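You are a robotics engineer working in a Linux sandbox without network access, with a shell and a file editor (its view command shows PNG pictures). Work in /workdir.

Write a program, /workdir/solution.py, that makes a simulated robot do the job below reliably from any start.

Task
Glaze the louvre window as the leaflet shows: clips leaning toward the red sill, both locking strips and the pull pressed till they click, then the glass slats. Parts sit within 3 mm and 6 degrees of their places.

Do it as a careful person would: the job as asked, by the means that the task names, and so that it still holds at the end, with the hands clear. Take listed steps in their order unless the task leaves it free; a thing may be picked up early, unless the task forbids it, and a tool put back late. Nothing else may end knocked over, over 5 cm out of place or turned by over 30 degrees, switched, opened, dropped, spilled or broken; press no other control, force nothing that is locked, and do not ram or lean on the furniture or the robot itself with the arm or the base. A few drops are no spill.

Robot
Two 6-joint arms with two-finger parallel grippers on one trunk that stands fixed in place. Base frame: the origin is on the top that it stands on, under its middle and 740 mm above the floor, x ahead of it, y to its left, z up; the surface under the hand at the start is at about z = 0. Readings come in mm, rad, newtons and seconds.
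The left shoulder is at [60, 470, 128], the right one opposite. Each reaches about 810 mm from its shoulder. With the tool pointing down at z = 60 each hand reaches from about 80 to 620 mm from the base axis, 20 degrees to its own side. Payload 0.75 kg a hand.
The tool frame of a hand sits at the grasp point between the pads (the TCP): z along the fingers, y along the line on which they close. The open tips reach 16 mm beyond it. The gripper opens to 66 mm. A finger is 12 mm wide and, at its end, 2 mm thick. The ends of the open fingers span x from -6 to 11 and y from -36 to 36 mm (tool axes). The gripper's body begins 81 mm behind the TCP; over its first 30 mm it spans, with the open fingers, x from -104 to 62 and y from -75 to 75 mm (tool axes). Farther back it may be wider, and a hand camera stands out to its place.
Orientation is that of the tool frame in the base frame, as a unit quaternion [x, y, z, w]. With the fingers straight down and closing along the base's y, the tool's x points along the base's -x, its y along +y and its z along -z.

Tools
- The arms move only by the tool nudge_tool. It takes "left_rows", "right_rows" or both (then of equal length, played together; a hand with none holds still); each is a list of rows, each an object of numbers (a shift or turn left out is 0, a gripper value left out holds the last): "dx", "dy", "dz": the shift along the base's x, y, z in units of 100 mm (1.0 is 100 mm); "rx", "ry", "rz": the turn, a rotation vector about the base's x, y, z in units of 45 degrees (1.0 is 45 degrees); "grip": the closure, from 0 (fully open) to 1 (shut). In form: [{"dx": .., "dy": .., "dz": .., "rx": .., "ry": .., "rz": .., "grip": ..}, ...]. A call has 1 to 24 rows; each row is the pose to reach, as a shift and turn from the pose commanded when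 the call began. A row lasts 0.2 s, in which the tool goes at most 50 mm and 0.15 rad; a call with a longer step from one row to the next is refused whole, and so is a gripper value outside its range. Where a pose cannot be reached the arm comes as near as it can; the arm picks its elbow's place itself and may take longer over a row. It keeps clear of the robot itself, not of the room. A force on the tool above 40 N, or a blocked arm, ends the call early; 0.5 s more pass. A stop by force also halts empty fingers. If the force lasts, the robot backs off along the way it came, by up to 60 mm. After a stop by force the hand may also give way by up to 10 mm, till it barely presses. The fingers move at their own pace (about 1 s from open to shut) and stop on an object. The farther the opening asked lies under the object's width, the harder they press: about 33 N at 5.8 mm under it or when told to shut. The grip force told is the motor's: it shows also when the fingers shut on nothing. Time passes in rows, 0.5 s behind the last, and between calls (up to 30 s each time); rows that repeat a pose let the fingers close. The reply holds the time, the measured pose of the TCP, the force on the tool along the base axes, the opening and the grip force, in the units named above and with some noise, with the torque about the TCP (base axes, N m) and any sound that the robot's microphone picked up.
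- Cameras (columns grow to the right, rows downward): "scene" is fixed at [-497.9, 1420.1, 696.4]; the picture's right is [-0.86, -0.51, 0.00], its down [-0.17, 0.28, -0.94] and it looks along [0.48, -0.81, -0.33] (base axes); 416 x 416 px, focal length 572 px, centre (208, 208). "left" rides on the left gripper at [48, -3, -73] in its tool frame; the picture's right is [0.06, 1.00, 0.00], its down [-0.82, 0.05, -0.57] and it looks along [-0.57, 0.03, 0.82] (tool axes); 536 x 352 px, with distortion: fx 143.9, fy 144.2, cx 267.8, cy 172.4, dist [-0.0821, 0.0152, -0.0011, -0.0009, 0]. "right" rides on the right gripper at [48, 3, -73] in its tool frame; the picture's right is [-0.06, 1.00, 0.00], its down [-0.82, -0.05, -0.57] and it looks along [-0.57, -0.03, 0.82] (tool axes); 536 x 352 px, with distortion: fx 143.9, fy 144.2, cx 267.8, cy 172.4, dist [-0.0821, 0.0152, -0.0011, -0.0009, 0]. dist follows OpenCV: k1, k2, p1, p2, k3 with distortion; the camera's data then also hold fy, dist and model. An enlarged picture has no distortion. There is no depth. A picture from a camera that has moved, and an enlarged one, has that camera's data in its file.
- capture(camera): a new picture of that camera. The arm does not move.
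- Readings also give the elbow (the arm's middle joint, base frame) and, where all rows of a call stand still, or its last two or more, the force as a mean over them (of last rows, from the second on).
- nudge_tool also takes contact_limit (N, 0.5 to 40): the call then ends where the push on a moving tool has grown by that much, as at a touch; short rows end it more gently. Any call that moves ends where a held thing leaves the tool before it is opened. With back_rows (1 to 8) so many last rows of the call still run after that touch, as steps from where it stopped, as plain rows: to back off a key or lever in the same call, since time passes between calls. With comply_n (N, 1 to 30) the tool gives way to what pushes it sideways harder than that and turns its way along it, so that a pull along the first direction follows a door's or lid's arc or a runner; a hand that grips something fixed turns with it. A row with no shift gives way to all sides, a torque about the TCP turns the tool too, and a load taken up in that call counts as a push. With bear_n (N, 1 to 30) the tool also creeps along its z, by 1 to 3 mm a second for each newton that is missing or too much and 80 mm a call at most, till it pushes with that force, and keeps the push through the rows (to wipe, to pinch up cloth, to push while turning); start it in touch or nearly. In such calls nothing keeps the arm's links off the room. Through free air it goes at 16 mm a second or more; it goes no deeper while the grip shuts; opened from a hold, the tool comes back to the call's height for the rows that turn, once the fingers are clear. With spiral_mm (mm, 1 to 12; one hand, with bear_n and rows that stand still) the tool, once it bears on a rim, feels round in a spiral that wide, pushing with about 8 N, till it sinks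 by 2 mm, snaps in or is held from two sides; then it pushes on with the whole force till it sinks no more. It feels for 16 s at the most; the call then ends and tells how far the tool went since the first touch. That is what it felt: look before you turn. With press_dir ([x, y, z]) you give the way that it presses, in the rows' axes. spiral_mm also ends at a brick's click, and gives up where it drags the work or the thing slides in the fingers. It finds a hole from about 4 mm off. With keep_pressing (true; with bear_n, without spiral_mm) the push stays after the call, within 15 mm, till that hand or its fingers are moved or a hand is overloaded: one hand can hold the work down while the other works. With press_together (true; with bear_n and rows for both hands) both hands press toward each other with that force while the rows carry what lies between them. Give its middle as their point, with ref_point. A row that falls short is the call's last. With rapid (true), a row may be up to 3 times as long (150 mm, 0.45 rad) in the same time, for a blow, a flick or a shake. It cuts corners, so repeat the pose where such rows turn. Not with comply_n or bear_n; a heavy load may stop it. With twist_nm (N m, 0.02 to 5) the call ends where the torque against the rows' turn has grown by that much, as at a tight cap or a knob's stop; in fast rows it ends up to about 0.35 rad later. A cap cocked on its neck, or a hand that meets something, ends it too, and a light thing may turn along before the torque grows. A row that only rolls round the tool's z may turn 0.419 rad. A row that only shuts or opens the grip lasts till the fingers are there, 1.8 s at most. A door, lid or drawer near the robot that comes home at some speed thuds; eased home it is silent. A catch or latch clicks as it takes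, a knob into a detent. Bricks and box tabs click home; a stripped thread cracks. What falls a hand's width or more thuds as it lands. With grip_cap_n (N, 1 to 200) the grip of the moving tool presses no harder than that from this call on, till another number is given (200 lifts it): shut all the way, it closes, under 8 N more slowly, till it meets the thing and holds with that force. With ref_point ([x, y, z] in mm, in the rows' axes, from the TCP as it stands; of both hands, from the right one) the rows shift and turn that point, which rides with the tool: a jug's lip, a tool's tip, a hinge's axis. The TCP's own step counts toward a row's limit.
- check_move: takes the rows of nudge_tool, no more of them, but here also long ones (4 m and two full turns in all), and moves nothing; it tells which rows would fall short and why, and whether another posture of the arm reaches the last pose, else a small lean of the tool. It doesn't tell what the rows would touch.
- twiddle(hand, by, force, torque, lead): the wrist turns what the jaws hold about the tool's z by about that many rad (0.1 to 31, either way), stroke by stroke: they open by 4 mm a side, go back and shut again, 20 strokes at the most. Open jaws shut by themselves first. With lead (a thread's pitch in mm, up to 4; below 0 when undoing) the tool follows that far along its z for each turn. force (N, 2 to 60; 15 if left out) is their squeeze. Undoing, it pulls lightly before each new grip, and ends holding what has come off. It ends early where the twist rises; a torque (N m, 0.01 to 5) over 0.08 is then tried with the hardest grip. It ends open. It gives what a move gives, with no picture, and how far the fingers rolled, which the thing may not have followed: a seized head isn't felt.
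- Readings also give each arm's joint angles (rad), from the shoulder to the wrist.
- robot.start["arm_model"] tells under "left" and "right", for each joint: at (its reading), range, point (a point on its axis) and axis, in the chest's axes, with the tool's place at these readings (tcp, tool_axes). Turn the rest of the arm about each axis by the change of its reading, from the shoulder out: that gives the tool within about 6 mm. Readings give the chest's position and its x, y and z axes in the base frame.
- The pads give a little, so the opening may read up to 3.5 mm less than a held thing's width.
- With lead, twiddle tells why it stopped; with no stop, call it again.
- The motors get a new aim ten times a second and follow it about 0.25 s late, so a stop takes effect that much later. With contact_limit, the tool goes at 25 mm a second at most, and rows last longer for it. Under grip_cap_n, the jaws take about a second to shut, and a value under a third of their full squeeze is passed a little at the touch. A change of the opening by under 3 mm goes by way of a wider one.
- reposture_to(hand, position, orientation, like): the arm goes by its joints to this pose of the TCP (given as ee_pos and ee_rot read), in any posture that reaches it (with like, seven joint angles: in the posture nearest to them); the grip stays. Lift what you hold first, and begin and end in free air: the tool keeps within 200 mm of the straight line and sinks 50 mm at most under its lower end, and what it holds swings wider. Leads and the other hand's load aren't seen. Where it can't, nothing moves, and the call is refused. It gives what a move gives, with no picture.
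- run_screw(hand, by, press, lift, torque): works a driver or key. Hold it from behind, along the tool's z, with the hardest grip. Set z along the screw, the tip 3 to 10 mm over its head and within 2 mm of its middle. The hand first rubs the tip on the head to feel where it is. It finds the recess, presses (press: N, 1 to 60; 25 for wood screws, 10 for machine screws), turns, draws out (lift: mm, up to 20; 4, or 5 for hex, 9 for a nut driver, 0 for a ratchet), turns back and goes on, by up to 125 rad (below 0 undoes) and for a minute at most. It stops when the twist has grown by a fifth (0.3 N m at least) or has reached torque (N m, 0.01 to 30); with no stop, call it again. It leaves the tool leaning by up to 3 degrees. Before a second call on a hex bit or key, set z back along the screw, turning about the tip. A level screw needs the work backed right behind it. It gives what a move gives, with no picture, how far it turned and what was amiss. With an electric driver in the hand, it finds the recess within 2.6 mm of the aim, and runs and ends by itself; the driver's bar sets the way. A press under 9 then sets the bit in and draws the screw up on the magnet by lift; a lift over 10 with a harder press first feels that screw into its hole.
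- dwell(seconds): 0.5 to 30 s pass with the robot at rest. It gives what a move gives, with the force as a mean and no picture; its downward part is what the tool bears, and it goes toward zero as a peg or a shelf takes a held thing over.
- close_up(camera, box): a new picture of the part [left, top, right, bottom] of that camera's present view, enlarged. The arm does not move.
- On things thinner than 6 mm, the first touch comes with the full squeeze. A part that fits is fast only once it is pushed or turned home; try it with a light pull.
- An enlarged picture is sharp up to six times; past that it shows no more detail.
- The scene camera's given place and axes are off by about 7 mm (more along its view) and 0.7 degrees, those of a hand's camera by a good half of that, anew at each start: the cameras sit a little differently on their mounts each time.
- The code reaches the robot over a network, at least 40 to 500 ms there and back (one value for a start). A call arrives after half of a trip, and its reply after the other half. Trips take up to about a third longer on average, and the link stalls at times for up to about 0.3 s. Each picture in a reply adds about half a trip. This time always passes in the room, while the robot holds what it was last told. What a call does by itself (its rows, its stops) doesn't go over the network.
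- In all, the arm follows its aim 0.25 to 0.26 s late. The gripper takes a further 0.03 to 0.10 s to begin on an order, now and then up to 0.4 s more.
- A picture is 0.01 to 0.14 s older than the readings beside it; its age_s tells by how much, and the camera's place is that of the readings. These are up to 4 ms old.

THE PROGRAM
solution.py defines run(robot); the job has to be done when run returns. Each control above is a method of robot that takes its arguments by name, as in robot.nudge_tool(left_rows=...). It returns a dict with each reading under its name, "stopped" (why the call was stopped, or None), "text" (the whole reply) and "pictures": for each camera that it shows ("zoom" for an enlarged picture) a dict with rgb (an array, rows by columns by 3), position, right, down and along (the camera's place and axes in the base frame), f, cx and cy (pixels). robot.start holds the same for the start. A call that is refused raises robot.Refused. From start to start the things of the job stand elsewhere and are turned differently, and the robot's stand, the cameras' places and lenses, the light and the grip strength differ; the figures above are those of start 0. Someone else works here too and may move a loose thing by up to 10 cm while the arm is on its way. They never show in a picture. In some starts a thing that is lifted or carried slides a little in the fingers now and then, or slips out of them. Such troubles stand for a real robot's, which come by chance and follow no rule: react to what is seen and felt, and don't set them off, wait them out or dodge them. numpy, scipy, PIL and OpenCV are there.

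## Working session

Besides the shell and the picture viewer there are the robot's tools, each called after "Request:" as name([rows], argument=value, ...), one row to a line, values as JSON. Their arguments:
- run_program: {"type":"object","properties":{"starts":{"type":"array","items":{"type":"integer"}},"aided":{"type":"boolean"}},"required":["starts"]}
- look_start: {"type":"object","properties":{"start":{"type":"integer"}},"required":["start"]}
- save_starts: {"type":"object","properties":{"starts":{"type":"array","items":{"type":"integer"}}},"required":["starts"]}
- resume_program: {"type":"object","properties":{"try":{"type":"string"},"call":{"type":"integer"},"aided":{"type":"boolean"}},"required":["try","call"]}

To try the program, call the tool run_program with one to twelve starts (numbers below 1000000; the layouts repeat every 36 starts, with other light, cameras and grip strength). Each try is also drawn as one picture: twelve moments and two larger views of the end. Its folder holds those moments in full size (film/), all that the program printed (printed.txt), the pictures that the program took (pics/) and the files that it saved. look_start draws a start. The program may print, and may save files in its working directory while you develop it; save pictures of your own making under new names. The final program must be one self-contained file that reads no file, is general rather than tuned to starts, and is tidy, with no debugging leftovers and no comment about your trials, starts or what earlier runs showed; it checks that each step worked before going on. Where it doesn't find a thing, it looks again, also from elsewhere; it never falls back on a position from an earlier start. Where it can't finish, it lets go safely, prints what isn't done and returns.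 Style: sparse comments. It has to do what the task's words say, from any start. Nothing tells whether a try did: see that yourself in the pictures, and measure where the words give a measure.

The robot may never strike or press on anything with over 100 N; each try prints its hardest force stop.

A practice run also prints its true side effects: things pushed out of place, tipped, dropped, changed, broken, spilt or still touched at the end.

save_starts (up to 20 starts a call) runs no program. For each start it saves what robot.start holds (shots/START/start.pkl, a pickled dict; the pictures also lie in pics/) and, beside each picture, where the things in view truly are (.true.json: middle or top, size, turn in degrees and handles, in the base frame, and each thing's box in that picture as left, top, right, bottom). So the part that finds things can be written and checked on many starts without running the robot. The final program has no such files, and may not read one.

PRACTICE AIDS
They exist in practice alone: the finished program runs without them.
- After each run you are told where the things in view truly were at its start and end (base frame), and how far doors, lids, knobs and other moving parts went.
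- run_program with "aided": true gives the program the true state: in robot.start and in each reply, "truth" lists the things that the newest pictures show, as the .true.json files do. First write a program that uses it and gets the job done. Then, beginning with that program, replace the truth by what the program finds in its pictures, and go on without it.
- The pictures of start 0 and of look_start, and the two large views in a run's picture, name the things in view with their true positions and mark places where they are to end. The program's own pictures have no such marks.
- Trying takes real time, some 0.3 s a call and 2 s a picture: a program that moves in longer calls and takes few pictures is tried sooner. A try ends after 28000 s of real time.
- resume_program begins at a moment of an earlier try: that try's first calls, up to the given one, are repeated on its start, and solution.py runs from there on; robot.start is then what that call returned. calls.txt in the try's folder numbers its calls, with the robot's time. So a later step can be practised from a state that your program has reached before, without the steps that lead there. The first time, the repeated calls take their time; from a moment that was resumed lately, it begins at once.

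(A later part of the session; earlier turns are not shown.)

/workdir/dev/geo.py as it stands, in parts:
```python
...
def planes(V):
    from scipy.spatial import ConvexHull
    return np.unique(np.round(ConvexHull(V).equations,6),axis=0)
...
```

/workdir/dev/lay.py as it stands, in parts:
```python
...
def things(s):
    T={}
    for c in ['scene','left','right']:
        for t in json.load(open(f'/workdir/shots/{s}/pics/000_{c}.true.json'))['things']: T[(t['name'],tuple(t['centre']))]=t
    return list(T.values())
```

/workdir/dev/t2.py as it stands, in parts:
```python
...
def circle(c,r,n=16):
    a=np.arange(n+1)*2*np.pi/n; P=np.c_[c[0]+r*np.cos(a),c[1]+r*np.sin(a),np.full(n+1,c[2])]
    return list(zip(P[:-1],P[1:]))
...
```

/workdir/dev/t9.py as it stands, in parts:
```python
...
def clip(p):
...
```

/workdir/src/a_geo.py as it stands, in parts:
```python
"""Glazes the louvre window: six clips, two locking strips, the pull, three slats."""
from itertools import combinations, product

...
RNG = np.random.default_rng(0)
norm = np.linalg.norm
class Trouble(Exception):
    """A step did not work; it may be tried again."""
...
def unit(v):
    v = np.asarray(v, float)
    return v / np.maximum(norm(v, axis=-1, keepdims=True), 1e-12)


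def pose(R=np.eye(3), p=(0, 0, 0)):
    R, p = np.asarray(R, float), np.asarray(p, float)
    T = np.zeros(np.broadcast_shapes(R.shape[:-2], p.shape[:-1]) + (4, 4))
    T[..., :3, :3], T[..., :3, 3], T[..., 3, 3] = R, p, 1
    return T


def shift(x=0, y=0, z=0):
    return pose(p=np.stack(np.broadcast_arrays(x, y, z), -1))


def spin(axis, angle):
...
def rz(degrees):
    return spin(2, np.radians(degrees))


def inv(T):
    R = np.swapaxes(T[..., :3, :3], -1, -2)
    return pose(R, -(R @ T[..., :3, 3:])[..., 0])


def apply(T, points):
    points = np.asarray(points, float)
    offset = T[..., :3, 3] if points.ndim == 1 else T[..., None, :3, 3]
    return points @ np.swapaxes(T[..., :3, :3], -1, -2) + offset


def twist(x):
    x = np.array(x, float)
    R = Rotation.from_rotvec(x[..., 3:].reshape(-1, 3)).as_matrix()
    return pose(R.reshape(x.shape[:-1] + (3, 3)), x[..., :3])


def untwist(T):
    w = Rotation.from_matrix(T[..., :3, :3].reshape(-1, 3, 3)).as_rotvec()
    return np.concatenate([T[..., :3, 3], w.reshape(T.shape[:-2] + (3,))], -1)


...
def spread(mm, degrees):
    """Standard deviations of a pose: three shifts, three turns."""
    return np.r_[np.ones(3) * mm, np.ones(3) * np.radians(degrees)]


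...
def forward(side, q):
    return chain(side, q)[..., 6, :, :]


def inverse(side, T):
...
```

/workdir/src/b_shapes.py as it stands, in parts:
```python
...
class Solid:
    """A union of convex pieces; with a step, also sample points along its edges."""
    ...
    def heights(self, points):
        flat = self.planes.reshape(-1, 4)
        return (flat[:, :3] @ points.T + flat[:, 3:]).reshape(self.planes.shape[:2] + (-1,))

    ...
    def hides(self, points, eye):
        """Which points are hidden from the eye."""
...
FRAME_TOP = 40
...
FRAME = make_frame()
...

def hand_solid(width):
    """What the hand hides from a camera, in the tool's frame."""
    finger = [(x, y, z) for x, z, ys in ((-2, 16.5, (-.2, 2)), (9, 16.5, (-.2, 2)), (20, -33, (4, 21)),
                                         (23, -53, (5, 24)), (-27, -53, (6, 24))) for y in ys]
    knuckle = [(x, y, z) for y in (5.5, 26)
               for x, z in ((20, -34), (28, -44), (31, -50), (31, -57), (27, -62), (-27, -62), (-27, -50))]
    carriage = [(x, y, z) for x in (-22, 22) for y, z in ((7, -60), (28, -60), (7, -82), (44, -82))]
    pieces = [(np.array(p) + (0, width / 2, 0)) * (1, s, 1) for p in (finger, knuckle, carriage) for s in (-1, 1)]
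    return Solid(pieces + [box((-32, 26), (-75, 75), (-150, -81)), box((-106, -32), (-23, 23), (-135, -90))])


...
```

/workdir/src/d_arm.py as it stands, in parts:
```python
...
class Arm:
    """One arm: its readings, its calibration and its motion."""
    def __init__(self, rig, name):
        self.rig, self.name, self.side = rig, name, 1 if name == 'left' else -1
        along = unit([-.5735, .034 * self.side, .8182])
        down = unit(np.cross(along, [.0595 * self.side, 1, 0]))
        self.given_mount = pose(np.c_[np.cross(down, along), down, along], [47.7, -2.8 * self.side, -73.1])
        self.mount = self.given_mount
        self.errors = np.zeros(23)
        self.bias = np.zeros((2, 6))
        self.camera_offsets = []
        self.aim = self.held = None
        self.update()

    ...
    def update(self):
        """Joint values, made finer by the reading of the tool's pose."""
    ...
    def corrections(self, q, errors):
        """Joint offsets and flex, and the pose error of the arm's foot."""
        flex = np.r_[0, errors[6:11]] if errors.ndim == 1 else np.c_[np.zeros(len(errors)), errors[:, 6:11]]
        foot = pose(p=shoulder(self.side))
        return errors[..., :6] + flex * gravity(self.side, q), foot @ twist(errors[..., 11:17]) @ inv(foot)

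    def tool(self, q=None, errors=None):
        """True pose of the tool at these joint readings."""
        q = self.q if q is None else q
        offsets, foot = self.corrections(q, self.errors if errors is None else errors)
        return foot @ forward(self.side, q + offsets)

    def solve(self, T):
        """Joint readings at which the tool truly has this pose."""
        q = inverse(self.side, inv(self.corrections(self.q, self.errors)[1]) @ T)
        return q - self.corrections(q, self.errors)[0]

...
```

View /workdir/v/a.png

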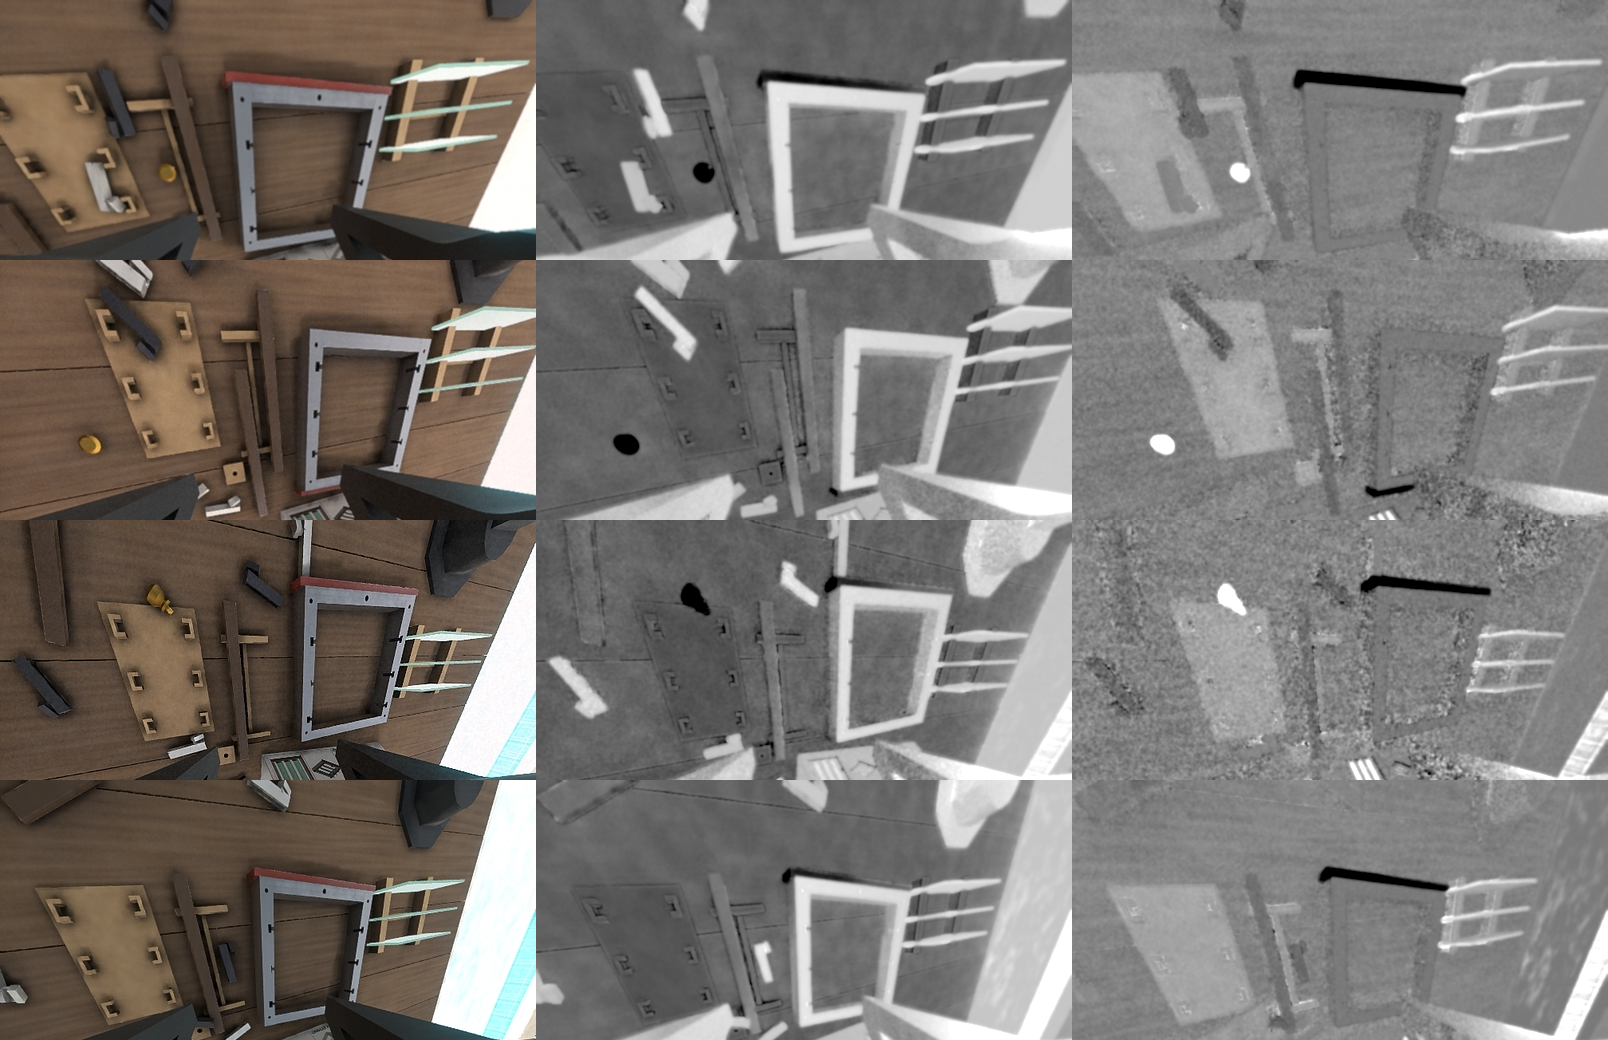

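```bash
cd /workdir/src; cat > c_vision.py <<'E'


# ---------------------------------------------------------------- pictures

def ramp(value, zero, one):
    return np.clip((value - zero) / (one - zero), 0, 1)


# Colour classes, from lightness, blueness and greenness as logarithms relative to the table.
TINTS = {
    'frame': lambda light, blue, green: ramp(blue, .2, .32) * ramp(green, .06, .03) + ramp(green, -.08, -.16),
    'top': lambda light, blue, green: ramp(blue, .35, .48) * ramp(green, .05, .02) * ramp(light, -.35, -.1),
    'red': lambda light, blue, green: ramp(green, -.1, -.2),
    'grey': lambda light, blue, green: ramp(blue, .12, .36) * ramp(green, .09, .05),
    'white': lambda light, blue, green: ramp(blue, .12, .32) * ramp(green, .09, .05) * ramp(light, -.5, -.1),
    'black': lambda light, blue, green: ramp(blue, .12, .36) * ramp(green, .09, .05) * ramp(light, .35, .1),
    'pull': lambda light, blue, green: ramp(blue, -.3, -.6) * ramp(green, 0, .08),
    'slat': lambda light, blue, green: ramp(blue, .15, .3) * ramp(green, .025, .055) * ramp(light, .1, .4),
    'strip': lambda light, blue, green: ramp(blue - 2 * green, 0, .16) * ramp(blue, .34, .22) * ramp(green, -.14, -.08),
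    'tan': lambda light, blue, green: ramp(3 * green - blue, .08, .2) * ramp(blue, -.5, -.35),
    'dark': lambda light, blue, green: ramp(light, .6, -1.2),
}


def lookup(image, uv, outside=0):
    flat = uv.reshape(-1, 2).astype(np.float32)
    grid = np.resize(flat, (len(flat) // 1000 + 1, 1000, 2))
    found = cv2.remap(image, grid, None, cv2.INTER_LINEAR, borderValue=(outside,) * 4)
    return found.reshape((-1,) + image.shape[2:])[:len(flat)].reshape(uv.shape[:-1] + image.shape[2:])


class Shot:
    """An enlarged picture of a hand's camera, with the joint values at that moment."""

    def __init__(self, arm, picture, q):
        self.arm, self.q, self.width = arm, q, arm.width
        self.rgb, self.f = picture['rgb'], float(picture['f'])
        self.centre = np.array([picture['cx'], picture['cy']]) - .5
        self.size = np.array(self.rgb.shape[1::-1])
        self.other = arm.other.q, arm.other.width
        self.cache = {}
        self.place()

    def place(self):
        self.camera = self.arm.tool(self.q) @ self.arm.mount
        self.cache.clear()

    def pixels(self, seen):
        return np.clip(self.centre + self.f * seen[..., :2] / np.maximum(seen[..., 2:], 1e-3), -2e4, 2e4)

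    def project(self, points):
        return self.pixels(apply(inv(self.camera), points))

    def rays(self, uv):
        uv = (np.asarray(uv, float) - self.centre) / self.f
        return unit(np.concatenate([uv, np.ones_like(uv[..., :1])], -1)) @ self.camera[:3, :3].T

    def on_plane(self, uv, z):
        rays = self.rays(uv)
        return self.camera[:3, 3] + rays * (z - self.camera[2, 3]) / np.minimum(rays[..., 2:], -1e-3)

    def silhouette(self, bodies, grow=0):
        mask = np.zeros(self.size[::-1], np.uint8)
        for solid, T in bodies:
            T = inv(self.camera) @ T
            for piece in solid.pieces:
                seen = apply(T, piece)
                front, back = seen[seen[:, 2] > 10], seen[seen[:, 2] <= 10]
                if len(front):
                    cuts = front + (back[:, None] - front) * ((front[:, 2] - 10) / (front[:, 2] - back[:, None, 2]))[..., None]
                    uv = self.pixels(np.r_[front, cuts.reshape(-1, 3)])
                    cv2.fillConvexPoly(mask, cv2.convexHull(np.int32(uv * 8)), 1, shift=3)
        return cv2.dilate(mask, np.ones((2 * grow + 1,) * 2, np.uint8)) > 0

    def free(self):
        """1 where the camera's own hand is not in the way."""
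        if 'free' not in self.cache:
            hand = hand_solid(round(self.width)), self.camera @ inv(self.arm.mount)
            self.cache['free'] = np.float32(~self.silhouette([hand], 2))
        return self.cache['free']

    def other_hand(self):
        return hand_solid(round(self.other[1])), self.arm.other.tool(self.other[0])

    def smooth(self):
        if 'smooth' not in self.cache:
            self.cache['smooth'] = cv2.GaussianBlur(np.float32(self.rgb), (0, 0), .8)
        return self.cache['smooth']

    def tint(self, name):
        if name not in self.cache:
            r, g, b = cv2.split(np.log(self.smooth() + 3) - np.float32(np.log(self.arm.table + 3)))
            self.cache[name] = np.minimum(TINTS[name](g, b - r, g - (r + b) / 2), 1)
        return self.cache[name]


def table_colour(shots):
    pixels = np.concatenate([shot.smooth()[:200:3, ::3].reshape(-1, 3) for shot in shots]) + 3
    tone = np.log(pixels)
    chroma = np.c_[tone[:, 0] - tone[:, 2], 3 * tone[:, 1] - 1.5 * (tone[:, 0] + tone[:, 2])]
    keep = (abs(chroma[:, 0] - .42) < .22) & (abs(pixels[:, 1] - 95) < 60)
    for reach in (.15, .1, .07):
        middle = np.median(chroma[keep], 0)
        keep = (norm(chroma - middle, axis=1) < reach) & (abs(pixels[:, 1] - 95) < 60)
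    red, green = middle[0] / 2, middle[1] / 3
    return np.median(pixels[keep, 1]) * np.exp([red - green, 0, -red - green]) - 3


# ---------------------------------------------------------------- fitting shapes to edges

def edge_samples(solid, T, shot, camera, bodies, outer):
    """Edge points of the solid that the shot shows, their pixels and the edge normals there."""
    eye = apply(inv(T), camera[:3, 3])
    facing = [((eye - solid.at) * n).sum(1) > 0 for n in solid.normals]
    rim = facing[0] != facing[1]
    k = np.flatnonzero(rim if outer else rim | (facing[0] & solid.sharp))
    view = inv(camera) @ T
    seen = apply(view, solid.at[k])
    uv, outward = shot.pixels(seen), unit(solid.normals[0] + solid.normals[1])[k]
    along = unit(shot.pixels(apply(view, solid.at[k] + .1 * solid.tangent[k])) - uv)
    normal = along[:, ::-1] * (1, -1)
    normal *= np.where(((shot.pixels(apply(view, solid.at[k] + .1 * outward)) - uv) * normal).sum(1) < 0, -1, 1)[:, None]
    keep = np.flatnonzero((lookup(shot.free(), uv) > .99) & (seen[:, 2] > 15))
    cell = np.c_[uv[keep] // 4, (np.arctan2(*normal[keep].T) // 1.6) + 4] @ [1e4, 10, 1]
    keep = keep[~solid.hides(solid.at[k[keep]] + .25 * outward[keep], eye)] if len(keep) else keep
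    cell = np.c_[uv[keep] // 4, np.arctan2(*normal[keep].T) // 1.6 + 4] @ [1e4, 10, 1]
    keep = keep[np.unique(cell, return_index=True)[1]]
    if outer:
        beyond = solid.at[k[keep]] + 1.5 * outward[keep]
        keep = keep[~solid.hides(beyond + 400 * unit(beyond - eye), eye)]
    for other, at in bodies + [shot.other_hand()]:
        keep = keep[~other.hides(apply(inv(at) @ T, solid.at[k[keep]] + .3 * outward[keep]), apply(inv(at), camera[:3, 3]))]
    return seen[keep], uv[keep], normal[keep]


def edge_peaks(shot, uv, normal, span, tint):
    """Offsets along each normal of the strongest edges, and their strengths."""
    step = max(.5, span / 20)
    offsets = np.arange(-span - 3 * step, span + 3.1 * step, step)
    line = uv[:, None] + offsets[:, None] * normal[:, None]
    side = (normal[:, ::-1] * (1, -1))[:, None] * max(1.3, step)
    image = shot.tint(tint) if tint else shot.smooth()
    profile = (lookup(image, line - side) + lookup(image, line) + lookup(image, line + side)) / 3
    drop = profile[:, :-4] + profile[:, 1:-3] - profile[:, 3:-1] - profile[:, 4:]
    if tint:
        strength = drop / 1.2
    else:
        strength = norm(drop, axis=2) / (profile[:, 2:-2].mean(2) + 30) * 1.4
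    free = lookup(shot.free(), line) > .99
    a, b, c = strength[:, :-2], strength[:, 1:-1], strength[:, 2:]
    peak = np.where((b >= a) & (b > c) & free[:, :-6] & free[:, 6:], b, 0).clip(0)
    place = offsets[3:-3] + step * .5 * (a - c) / np.minimum(a - 2 * b + c, -1e-6)
    best = np.argsort(-peak, 1)[:, :4]
    peak = np.take_along_axis(peak, best, 1)
    return np.where(peak > 0, np.take_along_axis(place, best, 1), 0), peak ** 2 / (peak ** 2 + .3 ** 2)


def fit(solid, T, shots, prior, pivot=None, loose=None, tint=None, bodies=(), starts=40):
    """Fit a solid's pose to the edges in the shots.

    prior holds the deviations (or the covariance) of the pose in the axes of pivot; loose those of
    the cameras. Returns the pose, the share of its edges that were found, and its covariance.
    """
    pivot = T @ shift(*solid.middle) if pivot is None else pivot
    n = 6 + (0 if loose is None else 6 * len(shots))
    cov = np.diag(np.resize(np.ones(6) if loose is None else loose, n) ** 2)
    cov[:6, :6] = np.diag(prior ** 2) if prior.ndim == 1 else prior
    stiff, root, x, scale = np.linalg.inv(cov), np.linalg.cholesky(cov), np.zeros(n), 1.
    coarse, fine = bool(tint), 0
    while fine < 2:
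        moved = pivot @ twist(x[:6])
        rows = []
        for i, shot in enumerate(shots):
            camera = shot.camera if loose is None else shot.camera @ twist(x[6 + 6 * i:][:6])
            seen, uv, normal = edge_samples(solid, moved @ inv(pivot) @ T, shot, camera, list(bodies), coarse)
            slope = np.c_[normal, -(normal * seen[:, :2]).sum(1) / seen[:, 2]] * shot.f / seen[:, 2:]
            view = inv(moved) @ camera
            J, local = np.zeros((len(uv), n)), slope @ view[:3, :3].T
            J[:, :6] = np.c_[slope @ (camera[:3, :3].T @ pivot[:3, :3]), np.cross(apply(view, seen), local)]
            if loose is not None:
                J[:, 6 + 6 * i:12 + 6 * i] = -np.c_[slope, np.cross(seen, slope)]
            rows.append((shot, uv, normal, J))
        J = np.concatenate([row[3] for row in rows])
        if len(J) < 12:
            return T, 0., cov[:6, :6]
        reach = 2.5 * scale * np.percentile(norm(J @ root, axis=1), 80)
        span = float(np.clip(reach, 3, 60))
        peaks = [edge_peaks(shot, uv, normal, span, tint if coarse else None) for shot, uv, normal, _ in rows if len(uv)]
        place, strength = (np.concatenate(p).astype(np.float32) for p in zip(*peaks))
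        k = slice(None, None, 1 + len(J) // 300 if span > 3 else 1)
        J, place, strength = J[k], place[k], strength[k]
        steps = RNG.normal(size=(starts if span > 3 else 1, n)) @ root.T * scale * span / max(reach, 3)
        steps[0] = 0
        products = (J[:, :, None] * J[:, None]).reshape(len(J), -1)
        for sigma in np.geomspace(span / 3.5, max(.55, span / 14), 7):
            miss = place - np.float32(steps @ J.T)[..., None]
            vote = strength * np.exp(np.maximum(miss * miss * np.float32(-.5 / sigma ** 2), -30))
            total = vote.sum(2)
            weight = .3 / (total + .3) / sigma ** 2
            info = ((total * weight) @ products).reshape(-1, n, n) + stiff
            score = .3 * np.log(total + .3).sum(1) - .5 * ((x + steps) @ stiff * (x + steps)).sum(1)
            pull = ((vote * miss).sum(2) * weight) @ J - (x + steps) @ stiff
            steps = steps + np.linalg.solve(info, pull[..., None])[..., 0]
        best = score.argmax()
        x = x + steps[best]
        fine += span == 3 and not coarse
        scale *= .35 * min(1, 120 / reach) ** -.5 if reach > 120 else .35
        coarse = coarse and span > 16
    miss = place - (J @ steps[best])[:, None]
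    quality = ((abs(miss) < 1) & (strength > .12)).any(1).mean()
    return pivot @ twist(x[:6]) @ inv(pivot) @ T, quality, np.linalg.inv((info[best] - stiff) / 4 + stiff)[:6, :6]


# ---------------------------------------------------------------- maps of the table

class Chart:
    """A level grid over part of the table."""

    def __init__(self, x, y, cell):
        self.cell = cell
        self.xy = np.stack(np.meshgrid(np.arange(*x, cell), np.arange(*y, cell)), -1).astype(float)

    def of(self, shots, tint, z, hidden=None):
        """Each shot's colour class at this height, and where that shot sees the grid."""
        points = np.dstack([self.xy, np.full(self.xy.shape[:2], z)])
        values, weights = [], []
        for shot in shots:
            uv = shot.project(points.reshape(-1, 3)).reshape(self.xy.shape)
            free = shot.free() * ~hidden(shot) if hidden else shot.free()
            values.append(lookup(shot.tint(tint), uv))
            weights.append(lookup(free, uv) * (unit(shot.camera[:3, 3] - points)[..., 2] > .45))
        return np.array(values), np.array(weights, np.float32)

    def match(self, layers, reach, yaws):
        """Scores [yaw, row, column] of (image, pattern) layers; a pattern is a function of x and y."""
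        n = int(reach / self.cell)
        x, y = np.meshgrid(*[np.arange(-n, n + 1) * self.cell] * 2)
        scores = []
        for a in np.radians(yaws):
            u, v = x * np.cos(a) + y * np.sin(a), y * np.cos(a) - x * np.sin(a)
            scores.append(sum(cv2.filter2D(np.float32(image), -1, np.float32(pattern(u, v)), borderType=cv2.BORDER_CONSTANT)
                              for image, pattern in layers))
        return np.array(scores)

    def best(self, scores, yaws):
        k, row, column = np.unravel_index(scores.argmax(), scores.shape)
        return scores.max(), shift(*self.xy[row, column]) @ rz(yaws[k])


def share(mask):
    return mask / max(mask.sum(), 1)


def spot_frame(shots, yaws=np.arange(0, 360, 6)):
    """Score and rough pose of the frame, from its grey top and its red sill."""
    def top(x, y):
        edge = np.maximum(abs(x) - 134, abs(y - 6) - 129)
        return share(abs(edge) < 13) - .5 * share(abs(edge - 38) < 10) - .5 * share(abs(edge + 45) < 20)

    def sill(x, y):
        return .8 * share((abs(x) < 150) & (abs(y + 142) < 10))

    chart, layers = Chart((-60, 760), (-500, 560), 6), []
    for tint, pattern in (('top', top), ('red', sill)):
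        values, weights = chart.of(shots, tint, FRAME_TOP)
        mean = (values * weights).sum(0) / np.maximum(weights.sum(0), 1)
        layers.append((cv2.GaussianBlur(mean, (0, 0), 1), pattern))
    return chart.best(chart.match(layers, 250, yaws), yaws)


def find_mount(arm, shots):
    """Where the camera truly sits, from the outline of the open fingers."""
    tip = [(x, y, 16) for x in (-1.5, 8.4) for y in (0, .8)]
    cuts = [[(x, y, z) for x in (-1.5 - .351 * (16 - z), 8.4 + .212 * (16 - z))
             for y in (.094 * (16 - z), .8 + .402 * (16 - z))] for z in (-18, -40)]
    pieces = [(np.array(p) + (0, shots[0].width / 2, 0)) * (1, s, 1) for p in (tip + cuts[0], cuts[0] + cuts[1])
              for s in (-1, 1)]
    fingers = Solid(pieces, 1.5)
    near = fingers.at[:, 2] > -17
    fingers.at, fingers.tangent, fingers.sharp = fingers.at[near], fingers.tangent[near], np.zeros(near.sum(), bool)
    fingers.normals = [n[near] for n in fingers.normals]
    mean = copy(shots[0])
    mean.rgb = np.exp(np.mean([np.log(shot.rgb + 20.) for shot in shots], 0)) - 20
    mean.camera = shift(z=-2000) @ arm.given_mount
    mean.cache = {'free': np.ones(mean.size[::-1], np.float32)}
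    T, quality, _ = fit(fingers, shift(z=-2000), [mean], spread((5, 4, 6), .15), mean.camera, tint='dark', starts=200)
    return inv(T) @ mean.camera, quality
E
sed -i 's/^from itertools import combinations, product/from copy import copy\nfrom functools import lru_cache\nfrom itertools import combinations, product/' a_geo.py
sed -i 's/^def hand_solid/@lru_cache\ndef hand_solid/' b_shapes.py
python3 - <<'E'
s=open('/workdir/src/c_vision.py').read()
s=s.replace("""    cell = np.c_[uv[keep] // 4, (np.arctan2(*normal[keep].T) // 1.6) + 4] @ [1e4, 10, 1]
""","").replace(" eye)] if len(keep) else keep"," eye)]")
s=s.replace("scale *= .35 * min(1, 120 / reach) ** -.5 if reach > 120 else .35","scale *= .35")
open('/workdir/src/c_vision.py','w').write(s)
s=open('/workdir/src/b_shapes.py').read()
s=s.replace("reshape(self.planes.shape[:2] + (-1,))","reshape(self.planes.shape[:2] + (len(points),))")
open('/workdir/src/b_shapes.py','w').write(s)
E
cat > e_rig.py <<'E'


# ---------------------------------------------------------------- the robot and its calibration

# Per arm: joint offsets, joint flex, pose of its foot, and a rest that changes with the posture.
ARM_ERRORS = np.r_[.03, .025, .025, .05, .05, .05, .0008, .001, .005, .005, 1e-5, spread(3, .5), spread(.7, .17)]
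WIDE_BOX = (90, 0, 446, 234)


class Rig:
    """The robot, with a Kalman filter over the arms' errors and the frame's place."""

    def __init__(self, robot):
        self.robot, self.reading = robot, robot.start
        self.arms = [Arm(self, 'left'), Arm(self, 'right')]
        self.cov = np.diag(np.r_[ARM_ERRORS, ARM_ERRORS, 1, 1, 1] ** 2)
        self.frame = None
        self.lens = {name: {k: v for k, v in picture.items() if k != 'rgb'}
                     for name, picture in robot.start['pictures'].items()}

    def call(self, tool, **arguments):
        try:
            self.reading = getattr(self.robot, tool)(**arguments)
        except self.robot.Refused as refusal:
            raise Trouble(f'{tool} was refused: {refusal}') from None
        for arm in self.arms:
            arm.update()
        return self.reading

    def snap(self, arm, window=WIDE_BOX):
        picture = self.robot.close_up(camera=arm.name, box=[float(v) for v in window])['pictures']['zoom']
        return self.shot(arm, picture)

    def shot(self, arm, picture):
        R = Rotation.from_matrix(np.c_[picture['right'], picture['down'], picture['along']]).as_matrix()
        T = pose(R, picture['position']) @ inv(arm.given_mount)
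        arm.camera_offsets.append(T[:3, 3] - forward(arm.side, arm.q)[:3, 3])
        arm.q = inverse(arm.side, shift(*-np.median(arm.camera_offsets, 0)) @ T)
        return Shot(arm, picture, arm.q)

    def doubt_frame(self, mm, degrees, anew=None):
        if anew is not None:
            self.frame = anew
            self.cov[46:], self.cov[:, 46:] = 0, 0
        self.cov[46:, 46:] += np.diag([mm, mm, np.radians(degrees)]) ** 2

    def sight(self, shot, bodies=(), guess=None):
        """Fit the frame in a shot and learn from it; tells the share of edges found."""
        arm = shot.arm
        first = 0 if arm.side > 0 else 23
        own, rest = np.r_[first:first + 23, 46:49], slice(first + 17, first + 23)
        kept = np.exp(-abs(shot.q - arm.sighted) @ [3, 3, 3, 1.5, 1.5, 1])
        arm.sighted = shot.q
        arm.errors[17:] *= kept
        self.cov[rest] *= kept
        self.cov[:, rest] *= kept
        self.cov[rest, rest] += np.diag(ARM_ERRORS[17:] ** 2 * (1.02 - kept ** 2))
        shot.place()
        before = shot.camera

        def view(change):
            """How the frame would seem moved, about the camera, after this change of state."""
            camera = arm.tool(shot.q, arm.errors + change[..., :23]) @ arm.mount
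            moved = shift(change[..., 23], change[..., 24]) @ self.frame @ spin(2, change[..., 25])
            return untwist(inv(camera) @ moved @ inv(self.frame) @ before)

        H = view(np.eye(26) * 1e-5).T / 1e-5
        cross = self.cov[:, own] @ H.T
        expected = H @ cross[own]
        if guess is None:
            T, quality, left = fit(FRAME, self.frame, [shot], expected, before, bodies=bodies,
                                   tint='frame' if expected[:3, :3].trace() > 30 else None)
        else:
            T, quality, left = fit(FRAME, guess, [shot], spread(4, 2), before, tint='frame', starts=100)
            T, quality, left = fit(FRAME, T, [shot], spread(8, 1.5), before, tint='frame')
        if quality > .5:
            gain = cross @ np.linalg.inv(expected)
            measured, change = untwist(inv(before) @ T @ inv(self.frame) @ before), np.zeros(49)
            if guess is not None:
                gain, left = cross @ np.linalg.inv(expected + left), -left
            for _ in range(4):
                change = gain @ (measured - view(change[own]) + H @ change[own])
            self.cov -= gain @ (expected - left) @ gain.T
            for k, each in enumerate(self.arms):
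                each.errors = each.errors + change[23 * k:23 * k + 23]
            self.frame = shift(*change[46:48]) @ self.frame @ spin(2, change[48])
            shot.place()
        return quality

    def calibrate(self, shots):
        """Camera mounts, the arms' errors and the frame's place from the first pictures."""
        for arm in self.arms:
            own = [shot for shot in shots if shot.arm is arm]
            arm.table = table_colour(own)
            mount, quality = find_mount(arm, own)
            if quality < .5:
                raise Trouble(f'the {arm.name} camera does not make out its fingers')
            arm.mount = mount
        for shot in shots:
            shot.place()
        score, frame = max((spot_frame([shot]) for shot in shots), key=lambda found: found[0])
        if score < .45:
            raise Trouble('the frame is not in sight')
        self.doubt_frame(40, 8, frame)
        yaws = np.degrees(np.arctan2(frame[1, 0], frame[0, 0])) + np.arange(-12, 13, 4)
        spotted = sorted(((*spot_frame([shot], yaws), shot) for shot in shots), key=lambda found: -found[0])
        for score, guess, shot in spotted:
            before = shot.camera
            shot.place()
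            if score > .3 and norm(guess[:3, 3] - frame[:3, 3]) < 110:
                self.sight(shot, guess=shot.camera @ inv(before) @ guess)
        return [self.sight(shot) for shot in shots]
E
python3 - <<'E'
s=open('/workdir/src/d_arm.py').read()
s=s.replace("""        offsets, foot = self.corrections(q, self.errors if errors is None else errors)
        return foot @ forward(self.side, q + offsets)
""","""        errors = self.errors if errors is None else errors
        offsets, foot = self.corrections(q, errors)
        return foot @ forward(self.side, q + offsets) @ twist(errors[..., 17:])
""").replace("""self.corrections(self.q, self.errors)[1]) @ T)""","""self.corrections(self.q, self.errors)[1]) @ T @ inv(twist(self.errors[17:])))""")
s=s.replace("self.aim = self.held = None\n        self.update()","self.aim = self.held = self.table = None\n        self.update()\n        self.sighted = self.q")
open('/workdir/src/d_arm.py','w').write(s)
E
cat > ../dev/h.py <<'E'
import sys,glob,pickle,time,json
src=''.join(open(f).read() for f in sorted(glob.glob('/workdir/src/[a-w]_*.py')))
open('/tmp/core.py','w').write(src); sys.path.insert(0,'/tmp')
from core import *
import core
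np.set_printoptions(precision=2,suppress=True,linewidth=190)
S12=[0,1,5,6,8,15,18,19,21,27,29,34]
def things(s):
    T={}
    for c in ['scene','left','right']:
        for t in json.load(open(f'/workdir/shots/{s}/pics/000_{c}.true.json'))['things']: T[(t['name'],tuple(t['centre']))]=t
    return list(T.values())
def load(s,run='012'):
    log,st,sp=pickle.load(open(f'/workdir/runs/{run}_start{s}/log.pkl','rb'))
    class Rb: start=dict(st,pictures=sp)
    rig=Rig(Rb); shots=[]
    for n,r,aim,p in log:
        rig.reading=r
        for a in rig.arms: a.update()
        shots.append(rig.shot(rig.arms[n=='right'],p))
    return rig,shots
def draw(shot,bodies,sc=1,col=(0,0,255),occ=()):
    im=cv2.resize(np.uint8(shot.rgb)[...,::-1],None,fx=sc,fy=sc,interpolation=cv2.INTER_CUBIC)
    for solid,T in bodies:
        if not hasattr(solid,'at'): solid=Solid(solid.pieces,4)
        _,uv,_=edge_samples(solid,T,shot,shot.camera,list(occ),False)
        for u in uv: cv2.circle(im,tuple(np.int32(((u+.5)*sc-.5)*8).tolist()),6,col,-1,cv2.LINE_AA,3)
    return im
def sheet(ims,cols,f='/workdir/v/a.png',sc=1):
    H=max(i.shape[0] for i in ims);W=max(i.shape[1] for i in ims)
    M=np.zeros((H*((len(ims)+cols-1)//cols),W*cols,3),np.uint8)
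    for k,i in enumerate(ims): M[k//cols*H:k//cols*H+i.shape[0],k%cols*W:k%cols*W+i.shape[1]]=i if i.ndim==3 else i[...,None]
    cv2.imwrite(f,cv2.resize(M,None,fx=sc,fy=sc,interpolation=cv2.INTER_AREA))
def yaw(T): return np.degrees(np.arctan2(T[1,0],T[0,0]))
E
cat > ../dev/s2.py <<'E'
from h import *
for s in S12:
    rig,shots=load(s); t=time.time()
    try: qs=rig.calibrate(shots)
    except Trouble as e: print(s,e); continue
    fr=[t for t in things(s) if 'frame' in t['name']][0]
    print(s,'%.1fs'%(time.time()-t),np.array(qs),rig.frame[:2,3]-fr['centre'][:2],round((yaw(rig.frame)-fr['yaw']+180)%360-180,1),*[a.mount[:3,3]-a.given_mount[:3,3] for a in rig.arms])
    for x in shots: x.place()
    rig.robot=None
    pickle.dump((rig,shots),open(f'/tmp/cal{s}.pkl','wb'))
E
cd ../dev; OMP_NUM_THREADS=1 python3 s2.py
```

```text
0 6.6s [0.75 0.77 0.67 0.89 0.91 0.9  0.87 0.87 0.83 0.82 0.84 0.76] [-3.83 -0.19] 0.3 [-2.21 -0.32  5.01] [-5.32  0.69  0.84]
1 6.4s [0.46 0.55 0.   0.9  0.89 0.85 0.9  0.87 0.89 0.34 0.54 0.49] [ 1.83 10.13] -0.2 [ 1.05  1.23 -3.83] [-0.77  2.18 -1.25]
5 6.2s [0.73 0.84 0.73 0.91 0.5  0.92 0.9  0.79 0.87 0.9  0.87 0.9 ] [-0.13  1.66] -0.3 [-0.82 -1.1   3.55] [-7.45 -1.35  7.74]
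6 6.5s [0.39 0.37 0.2  0.92 0.88 0.9  0.86 0.87 0.85 0.54 0.79 0.56] [-24.15 -20.76] -5.0 [ 1.66  1.75 -1.76] [-2.25 -3.86  0.33]
8 6.1s [0.71 0.43 0.71 0.92 0.91 0.9  0.9  0.88 0.86 0.76 0.77 0.8 ] [-4.37 -4.35] -0.4 [-1.99  2.72  4.62] [-3.2  -1.17  6.2 ]
15 6.6s [0.85 0.88 0.64 0.87 0.85 0.91 0.87 0.87 0.77 0.87 0.78 0.83] [-7.63  2.55] 1.2 [ 5.04 -0.73 -5.49] [2.81 1.31 1.62]
18 6.4s [0.65 0.73 0.68 0.85 0.93 0.93 0.86 0.95 0.92 0.81 0.87 0.83] [-5.68 -1.05] 0.3 [ 0.6   1.05 -3.13] [-4.37  2.1  -1.43]
19 6.6s [0.87 0.51 0.79 0.89 0.89 0.84 0.81 0.62 0.76 0.91 0.95 0.91] [3.47 1.75] 0.3 [-2.64  0.3  -1.72] [ 6.43 -5.74 -7.44]
21 5.6s [0.93 0.89 0.96 0.93 0.91 0.96 0.9  0.9  0.88 0.93 0.91 0.91] [1.73 0.75] -0.2 [ 2.88 -2.26  1.89] [-5.9  -3.52  3.3 ]
27 6.9s [0.92 0.82 0.87 0.93 0.91 0.94 0.89 0.89 0.89 0.93 0.88 0.89] [6.91 1.47] 1.1 [ 1.1   2.62 -4.21] [-2.27  2.57  4.32]
29 6.8s [0.62 0.72 0.88 0.96 0.92 0.95 0.92 0.88 0.91 0.68 0.58 0.72] [ 5.84 -0.62] -0.3 [0.04 1.87 1.59] [-0.12  3.39  1.98]
34 6.5s [0.83 0.88 0.71 0.93 0.92 0.91 0.87 0.87 0.79 0.92 0.88 0.93] [-2.5   3.45] 0.4 [-6.75 -1.68  6.69] [ 1.71  4.31 -0.75]
```

```bash
cd /workdir; ls src dev
cd dev; cat > s3.py <<'E'
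from h import *
old=Rig.sight
for s in map(int,sys.argv[1:]):
    rig,shots=load(s)
    def sight(self,shot,bodies=(),guess=None):
        q=old(self,shot,bodies,guess)
        if guess is not None: print(s,shots.index(shot),shot.arm.name[0],'q%.2f'%q,guess[:2,3],'%.0f'%yaw(guess),'->',self.frame[:2,3],'%.1f'%yaw(self.frame),shot.arm.errors[:6]*1e3)
        return q
    Rig.sight=sight
    rig.calibrate(shots)
for x in shots: x.place()
sheet([draw(x,[(FRAME,rig.frame)]) for x in shots if x.arm.side<0],3)
E
OMP_NUM_THREADS=1 python3 s3.py 1 6
```

```text
dev:
base0.py
base1.py
cal.pkl
cal2.pkl
clip.pkl
f6.pkl
fing.py
geo.py
h.py
lay.py
s1.py
s2.py
t1.py
t10.py
t11.py
t12.py
t2.py
t3.py
t4.py
t5.py
t6.py
t7.py
t8.py
t9.py

src:
a_geo.py
b_shapes.py
c_vision.py
d_arm.py
e_rig.py
x_ctl.py
x_survey.py
1 7 l q0.88 [270. 130.] -90 -> [274.38 145.23] -90.2 [-2.46 -0.86 -2.08 30.17  7.11  0.15]
1 4 l q0.90 [282.11 155.55] -90 -> [280.35 146.18] -88.7 [-11.01  -1.03  -2.58  39.12  -4.05 -31.41]
1 11 r q0.51 [240. 172.] -90 -> [275.2  149.13] -89.0 [-45.06  -1.12  23.56 -20.06  -1.06 -82.31]
1 5 l q0.85 [279.25 148.43] -89 -> [277.02 148.64] -89.2 [-15.94  -4.3   -0.7   39.68  -1.92 -27.97]
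1 3 l q0.90 [280.11 146.36] -89 -> [277.86 148.1 ] -89.3 [-15.01  -3.4   -2.74  39.26  -2.23 -25.39]
1 9 r q0.42 [285.5 164.6] -89 -> [277.86 148.1 ] -89.3 [-48.23  -1.45  23.75 -20.96  -1.   -81.1 ]
1 1 r q0.58 [281.41 183.01] -89 -> [274.1  151.87] -90.2 [ 24.23 -27.01  45.12 -98.51 -12.42   1.72]
1 10 r q0.59 [275.76 137.58] -90 -> [272.5  150.48] -90.6 [ 25.94  -9.54  22.74 -95.24  -6.06  10.78]
1 0 r q0.58 [285.34 177.51] -91 -> [280.75 156.57] -89.1 [  21.61   13.35    5.03 -106.6   -19.18  -22.46]
6 7 l q0.87 [372. 196.] 180 -> [359.13 172.55] 178.5 [  7.3    1.69   3.23 -62.89 -22.34  -6.52]
6 3 l q0.92 [356.64 172.54] -180 -> [356.15 179.58] 179.5 [ 13.74  -7.48   8.56 -65.87 -14.52 -20.71]
6 8 l q0.86 [348.28 186.96] -179 -> [354.97 179.75] 179.4 [ 13.99  -1.95   2.13 -67.48  -7.95 -21.64]
6 4 l q0.88 [360.64 188.67] -179 -> [357.46 181.91] 179.7 [ 15.28   5.04   1.48 -62.04  -9.54 -23.85]
6 6 l q0.86 [353.18 184.86] 177 -> [357.65 182.37] 179.8 [ 16.06   6.57  -0.11 -61.9   -8.49 -24.33]
6 11 r q0.84 [366. 154.] 176 -> [357.38 183.5 ] 179.7 [ -6.71 -10.05   4.13  29.12 -20.42 -53.62]
6 10 r q0.86 [342.64 178.64] 179 -> [356.41 182.81] 179.5 [ 12.04 -13.2    2.44   7.2  -16.6  -30.96]
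6 9 r q0.64 [345.41 154.36] 178 -> [332.63 163.12] 174.8 [  80.87 -116.17   89.86   -9.84  -15.76  134.53]
6 5 l q0.90 [331.04 161.58] 177 -> [332.67 163.45] 174.8 [-61.     6.92  -0.94 -62.18  -5.96 -22.05]
```

View /workdir/v/a.png

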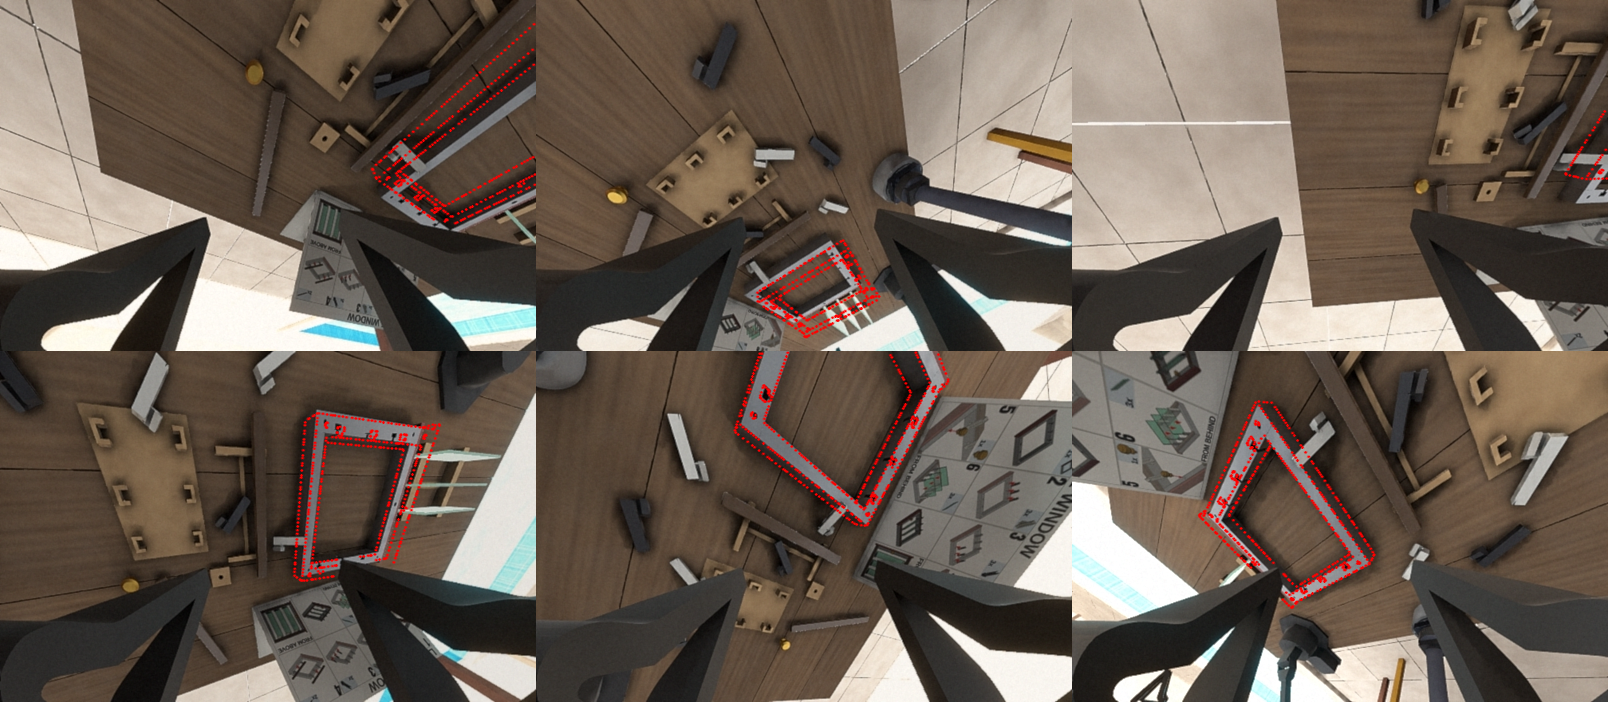

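```bash
cd /workdir/src; python3 - <<'E'
s=open('e_rig.py').read()
a=s.index("        if guess is None:\n            T, quality");b=s.index("    def calibrate")
s=s[:a]+'''        coarse = 'frame' if expected[:3, :3].trace() > 30 or guess is not None else None
        if guess is not None:
            guess = fit(FRAME, guess, [shot], spread((8, 8, 12), 2.5), tint=coarse, bodies=bodies, starts=100)[0]
            coarse = None
        prior = expected if guess is None else np.diag(spread(4, .5) ** 2)
        T, quality, left = fit(FRAME, self.frame if guess is None else guess, [shot], prior, before,
                               tint=coarse, bodies=bodies)
        measured, change = untwist(inv(before) @ T @ inv(self.frame) @ before), np.zeros(49)
        gain = cross @ np.linalg.inv(expected if guess is None else expected + left)
        if quality < .7 or measured @ np.linalg.solve(expected + left, measured) > 45:
            return False
        for _ in range(4):
            change = gain @ (measured - view(change[own]) + H @ change[own])
        self.cov -= gain @ (expected - left if guess is None else expected + left) @ gain.T
        for k, each in enumerate(self.arms):
            each.errors = each.errors + change[23 * k:23 * k + 23]
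        self.frame = shift(*change[46:48]) @ self.frame @ spin(2, change[48])
        shot.place()
        return True

'''+s[b:]
s=s.replace('tells the share of edges found','tells whether it was there')
s=s.replace("""        measured, change = untwist(inv(before)""","""        self.last = quality, untwist(inv(before) @ T @ inv(self.frame) @ before), expected + left
        measured, change = untwist(inv(before)""")
s=s.replace("""                self.sight(shot, guess=shot.camera @ inv(before) @ guess)
        return [self.sight(shot) for shot in shots]""","""                if self.sight(shot, guess=shot.camera @ inv(before) @ guess):
                    used.append(shot)
        used += [shot for shot in shots if shot not in used and self.sight(shot)]
        if min(sum(shot.arm is arm for shot in used) for arm in self.arms) < 2:
            raise Trouble('the frame was not made out well enough')
        return used""")
s=s.replace("        for score, guess, shot in spotted:","        used = []\n        for score, guess, shot in spotted:")
open('e_rig.py','w').write(s)
E
cd ../dev; cat > s2.py <<'E'
from h import *
old=Rig.sight
for s in list(map(int,sys.argv[1:])) or S12:
    rig,shots=load(s); t=time.time(); L=[]
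    def sight(self,shot,bodies=(),guess=None):
        ok=old(self,shot,bodies,guess); q,m,S=self.last
        L.append('%d%s:%.2f/%.0f%s'%(shots.index(shot),'' if guess is None else 'g',q,m@np.linalg.solve(S,m),'' if ok else 'X')); return ok
    Rig.sight=sight
    try: rig.calibrate(shots)
    except Trouble as e: print(s,e)
    fr=[t for t in things(s) if 'frame' in t['name']][0]
    print(s,'%.1fs'%(time.time()-t),rig.frame[:2,3]-fr['centre'][:2],round((yaw(rig.frame)-fr['yaw']+180)%360-180,1),' '.join(L))
    for x in shots: x.place()
    rig.robot=None
    pickle.dump((rig,shots),open(f'/tmp/cal{s}.pkl','wb'))
E
OMP_NUM_THREADS=1 python3 s2.py
```

```text
0 5.3s [-1.37  1.18] 0.5 10g:0.48/3X 4g:0.58/19X 11g:0.73/1 9g:0.81/6 3g:0.90/2 5g:0.90/3 7g:0.88/2 1g:0.80/4 6g:0.52/399X 0g:0.65/86X 2g:0.68/486X 0:0.78/1 2:0.69/2X 4:0.91/5 6:0.87/1 8:0.83/1 10:0.83/9
1 5.3s [ 0.37 -1.34] -0.5 7g:0.88/1 4g:0.90/2 11g:0.52/46X 5g:0.85/2 3g:0.91/2 9g:0.41/35X 1g:0.68/58X 10g:0.54/74X 0g:0.48/89X 0:0.61/11X 1:0.76/5 2:0.00/0X 6:0.91/1 8:0.88/1 9:0.84/2 10:0.80/3 11:0.85/7
5 5.7s [0.88 0.99] -0.6 11g:0.92/2 3g:0.91/2 1g:0.82/5 9g:0.91/4 10g:0.88/2 6g:0.90/4 8g:0.89/1 4g:0.81/9 7g:0.82/8 5g:0.94/11 0g:0.77/2 2:0.73/0
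6 5.9s [2.59 1.86] 0.1 7g:0.87/2 3g:0.92/3 8g:0.86/2 4g:0.88/3 6g:0.87/11 11g:0.84/3 10g:0.85/10 9g:0.83/21 5g:0.90/4 0:0.80/1 1:0.84/1 2:0.77/0
8 6.6s [-0.85 -2.15] 0.1 9g:0.52/3X 11g:0.57/2X 4g:0.89/1 1g:0.60/39X 3g:0.93/2 7g:0.90/2 5g:0.90/1 10g:0.75/0 0g:0.55/61X 6g:0.90/1 0:0.73/2 1:0.76/1 2:0.63/1X 8:0.86/1 9:0.78/0 11:0.79/3
15 5.7s [-6.65  2.84] 1.1 4g:0.86/2 3g:0.87/1 9g:0.87/1 11g:0.81/2 7g:0.87/2 5g:0.91/5 1g:0.87/2 10g:0.75/10 0g:0.85/0 6g:0.70/176X 8g:0.77/1 2:0.62/1X 6:0.87/0
18 6.1s [-6.86 -1.67] 0.0 9g:0.81/0 1g:0.74/5 11g:0.83/5 4g:0.93/1 7g:0.95/1 3g:0.86/1 5g:0.92/1 10g:0.88/7 0g:0.65/13X 6g:0.86/3 2g:0.35/2383X 0:0.59/1X 2:0.69/0X 8:0.92/1
19 6.0s [ 2.26 -2.09] -0.5 7g:0.83/1 4g:0.87/7 3g:0.89/4 11g:0.90/2 5g:0.85/7 9g:0.90/5 10g:0.96/12 1g:0.74/296X 8g:0.77/7 6g:0.84/6 0g:0.81/42 1:0.92/1 2:0.76/1
21 6.1s [2.6  0.87] -0.3 4g:0.92/1 3g:0.93/2 10g:0.91/2 9g:0.93/2 7g:0.89/2 11g:0.92/10 5g:0.94/3 1g:0.91/2 6g:0.68/1008X 8g:0.88/5 0:0.93/2 2:0.95/1 6:0.90/0
27 7.3s [6.61 1.82] 1.0 4g:0.91/1 3g:0.94/5 5g:0.94/6 7g:0.88/2 10g:0.87/3 9g:0.93/2 11g:0.89/6 1g:0.93/1 6g:0.90/2 8g:0.89/1 0g:0.93/2 2:0.87/0
29 6.9s [3.26 1.97] -0.7 3g:0.96/0 7g:0.88/1 4g:0.92/4 5g:0.95/8 10g:0.60/21X 11g:0.91/9 1g:0.92/1 9g:0.90/2 8g:0.91/4 6g:0.93/3 0:0.89/0 2:0.90/0 10:0.82/4
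34 6.4s [-2.63  3.09] 0.3 4g:0.92/2 3g:0.94/0 7g:0.88/3 11g:0.93/4 5g:0.90/3 10g:0.89/3 9g:0.92/2 1g:0.88/2 6g:0.70/339X 0:0.84/1 2:0.73/0 6:0.87/1 8:0.79/2
```

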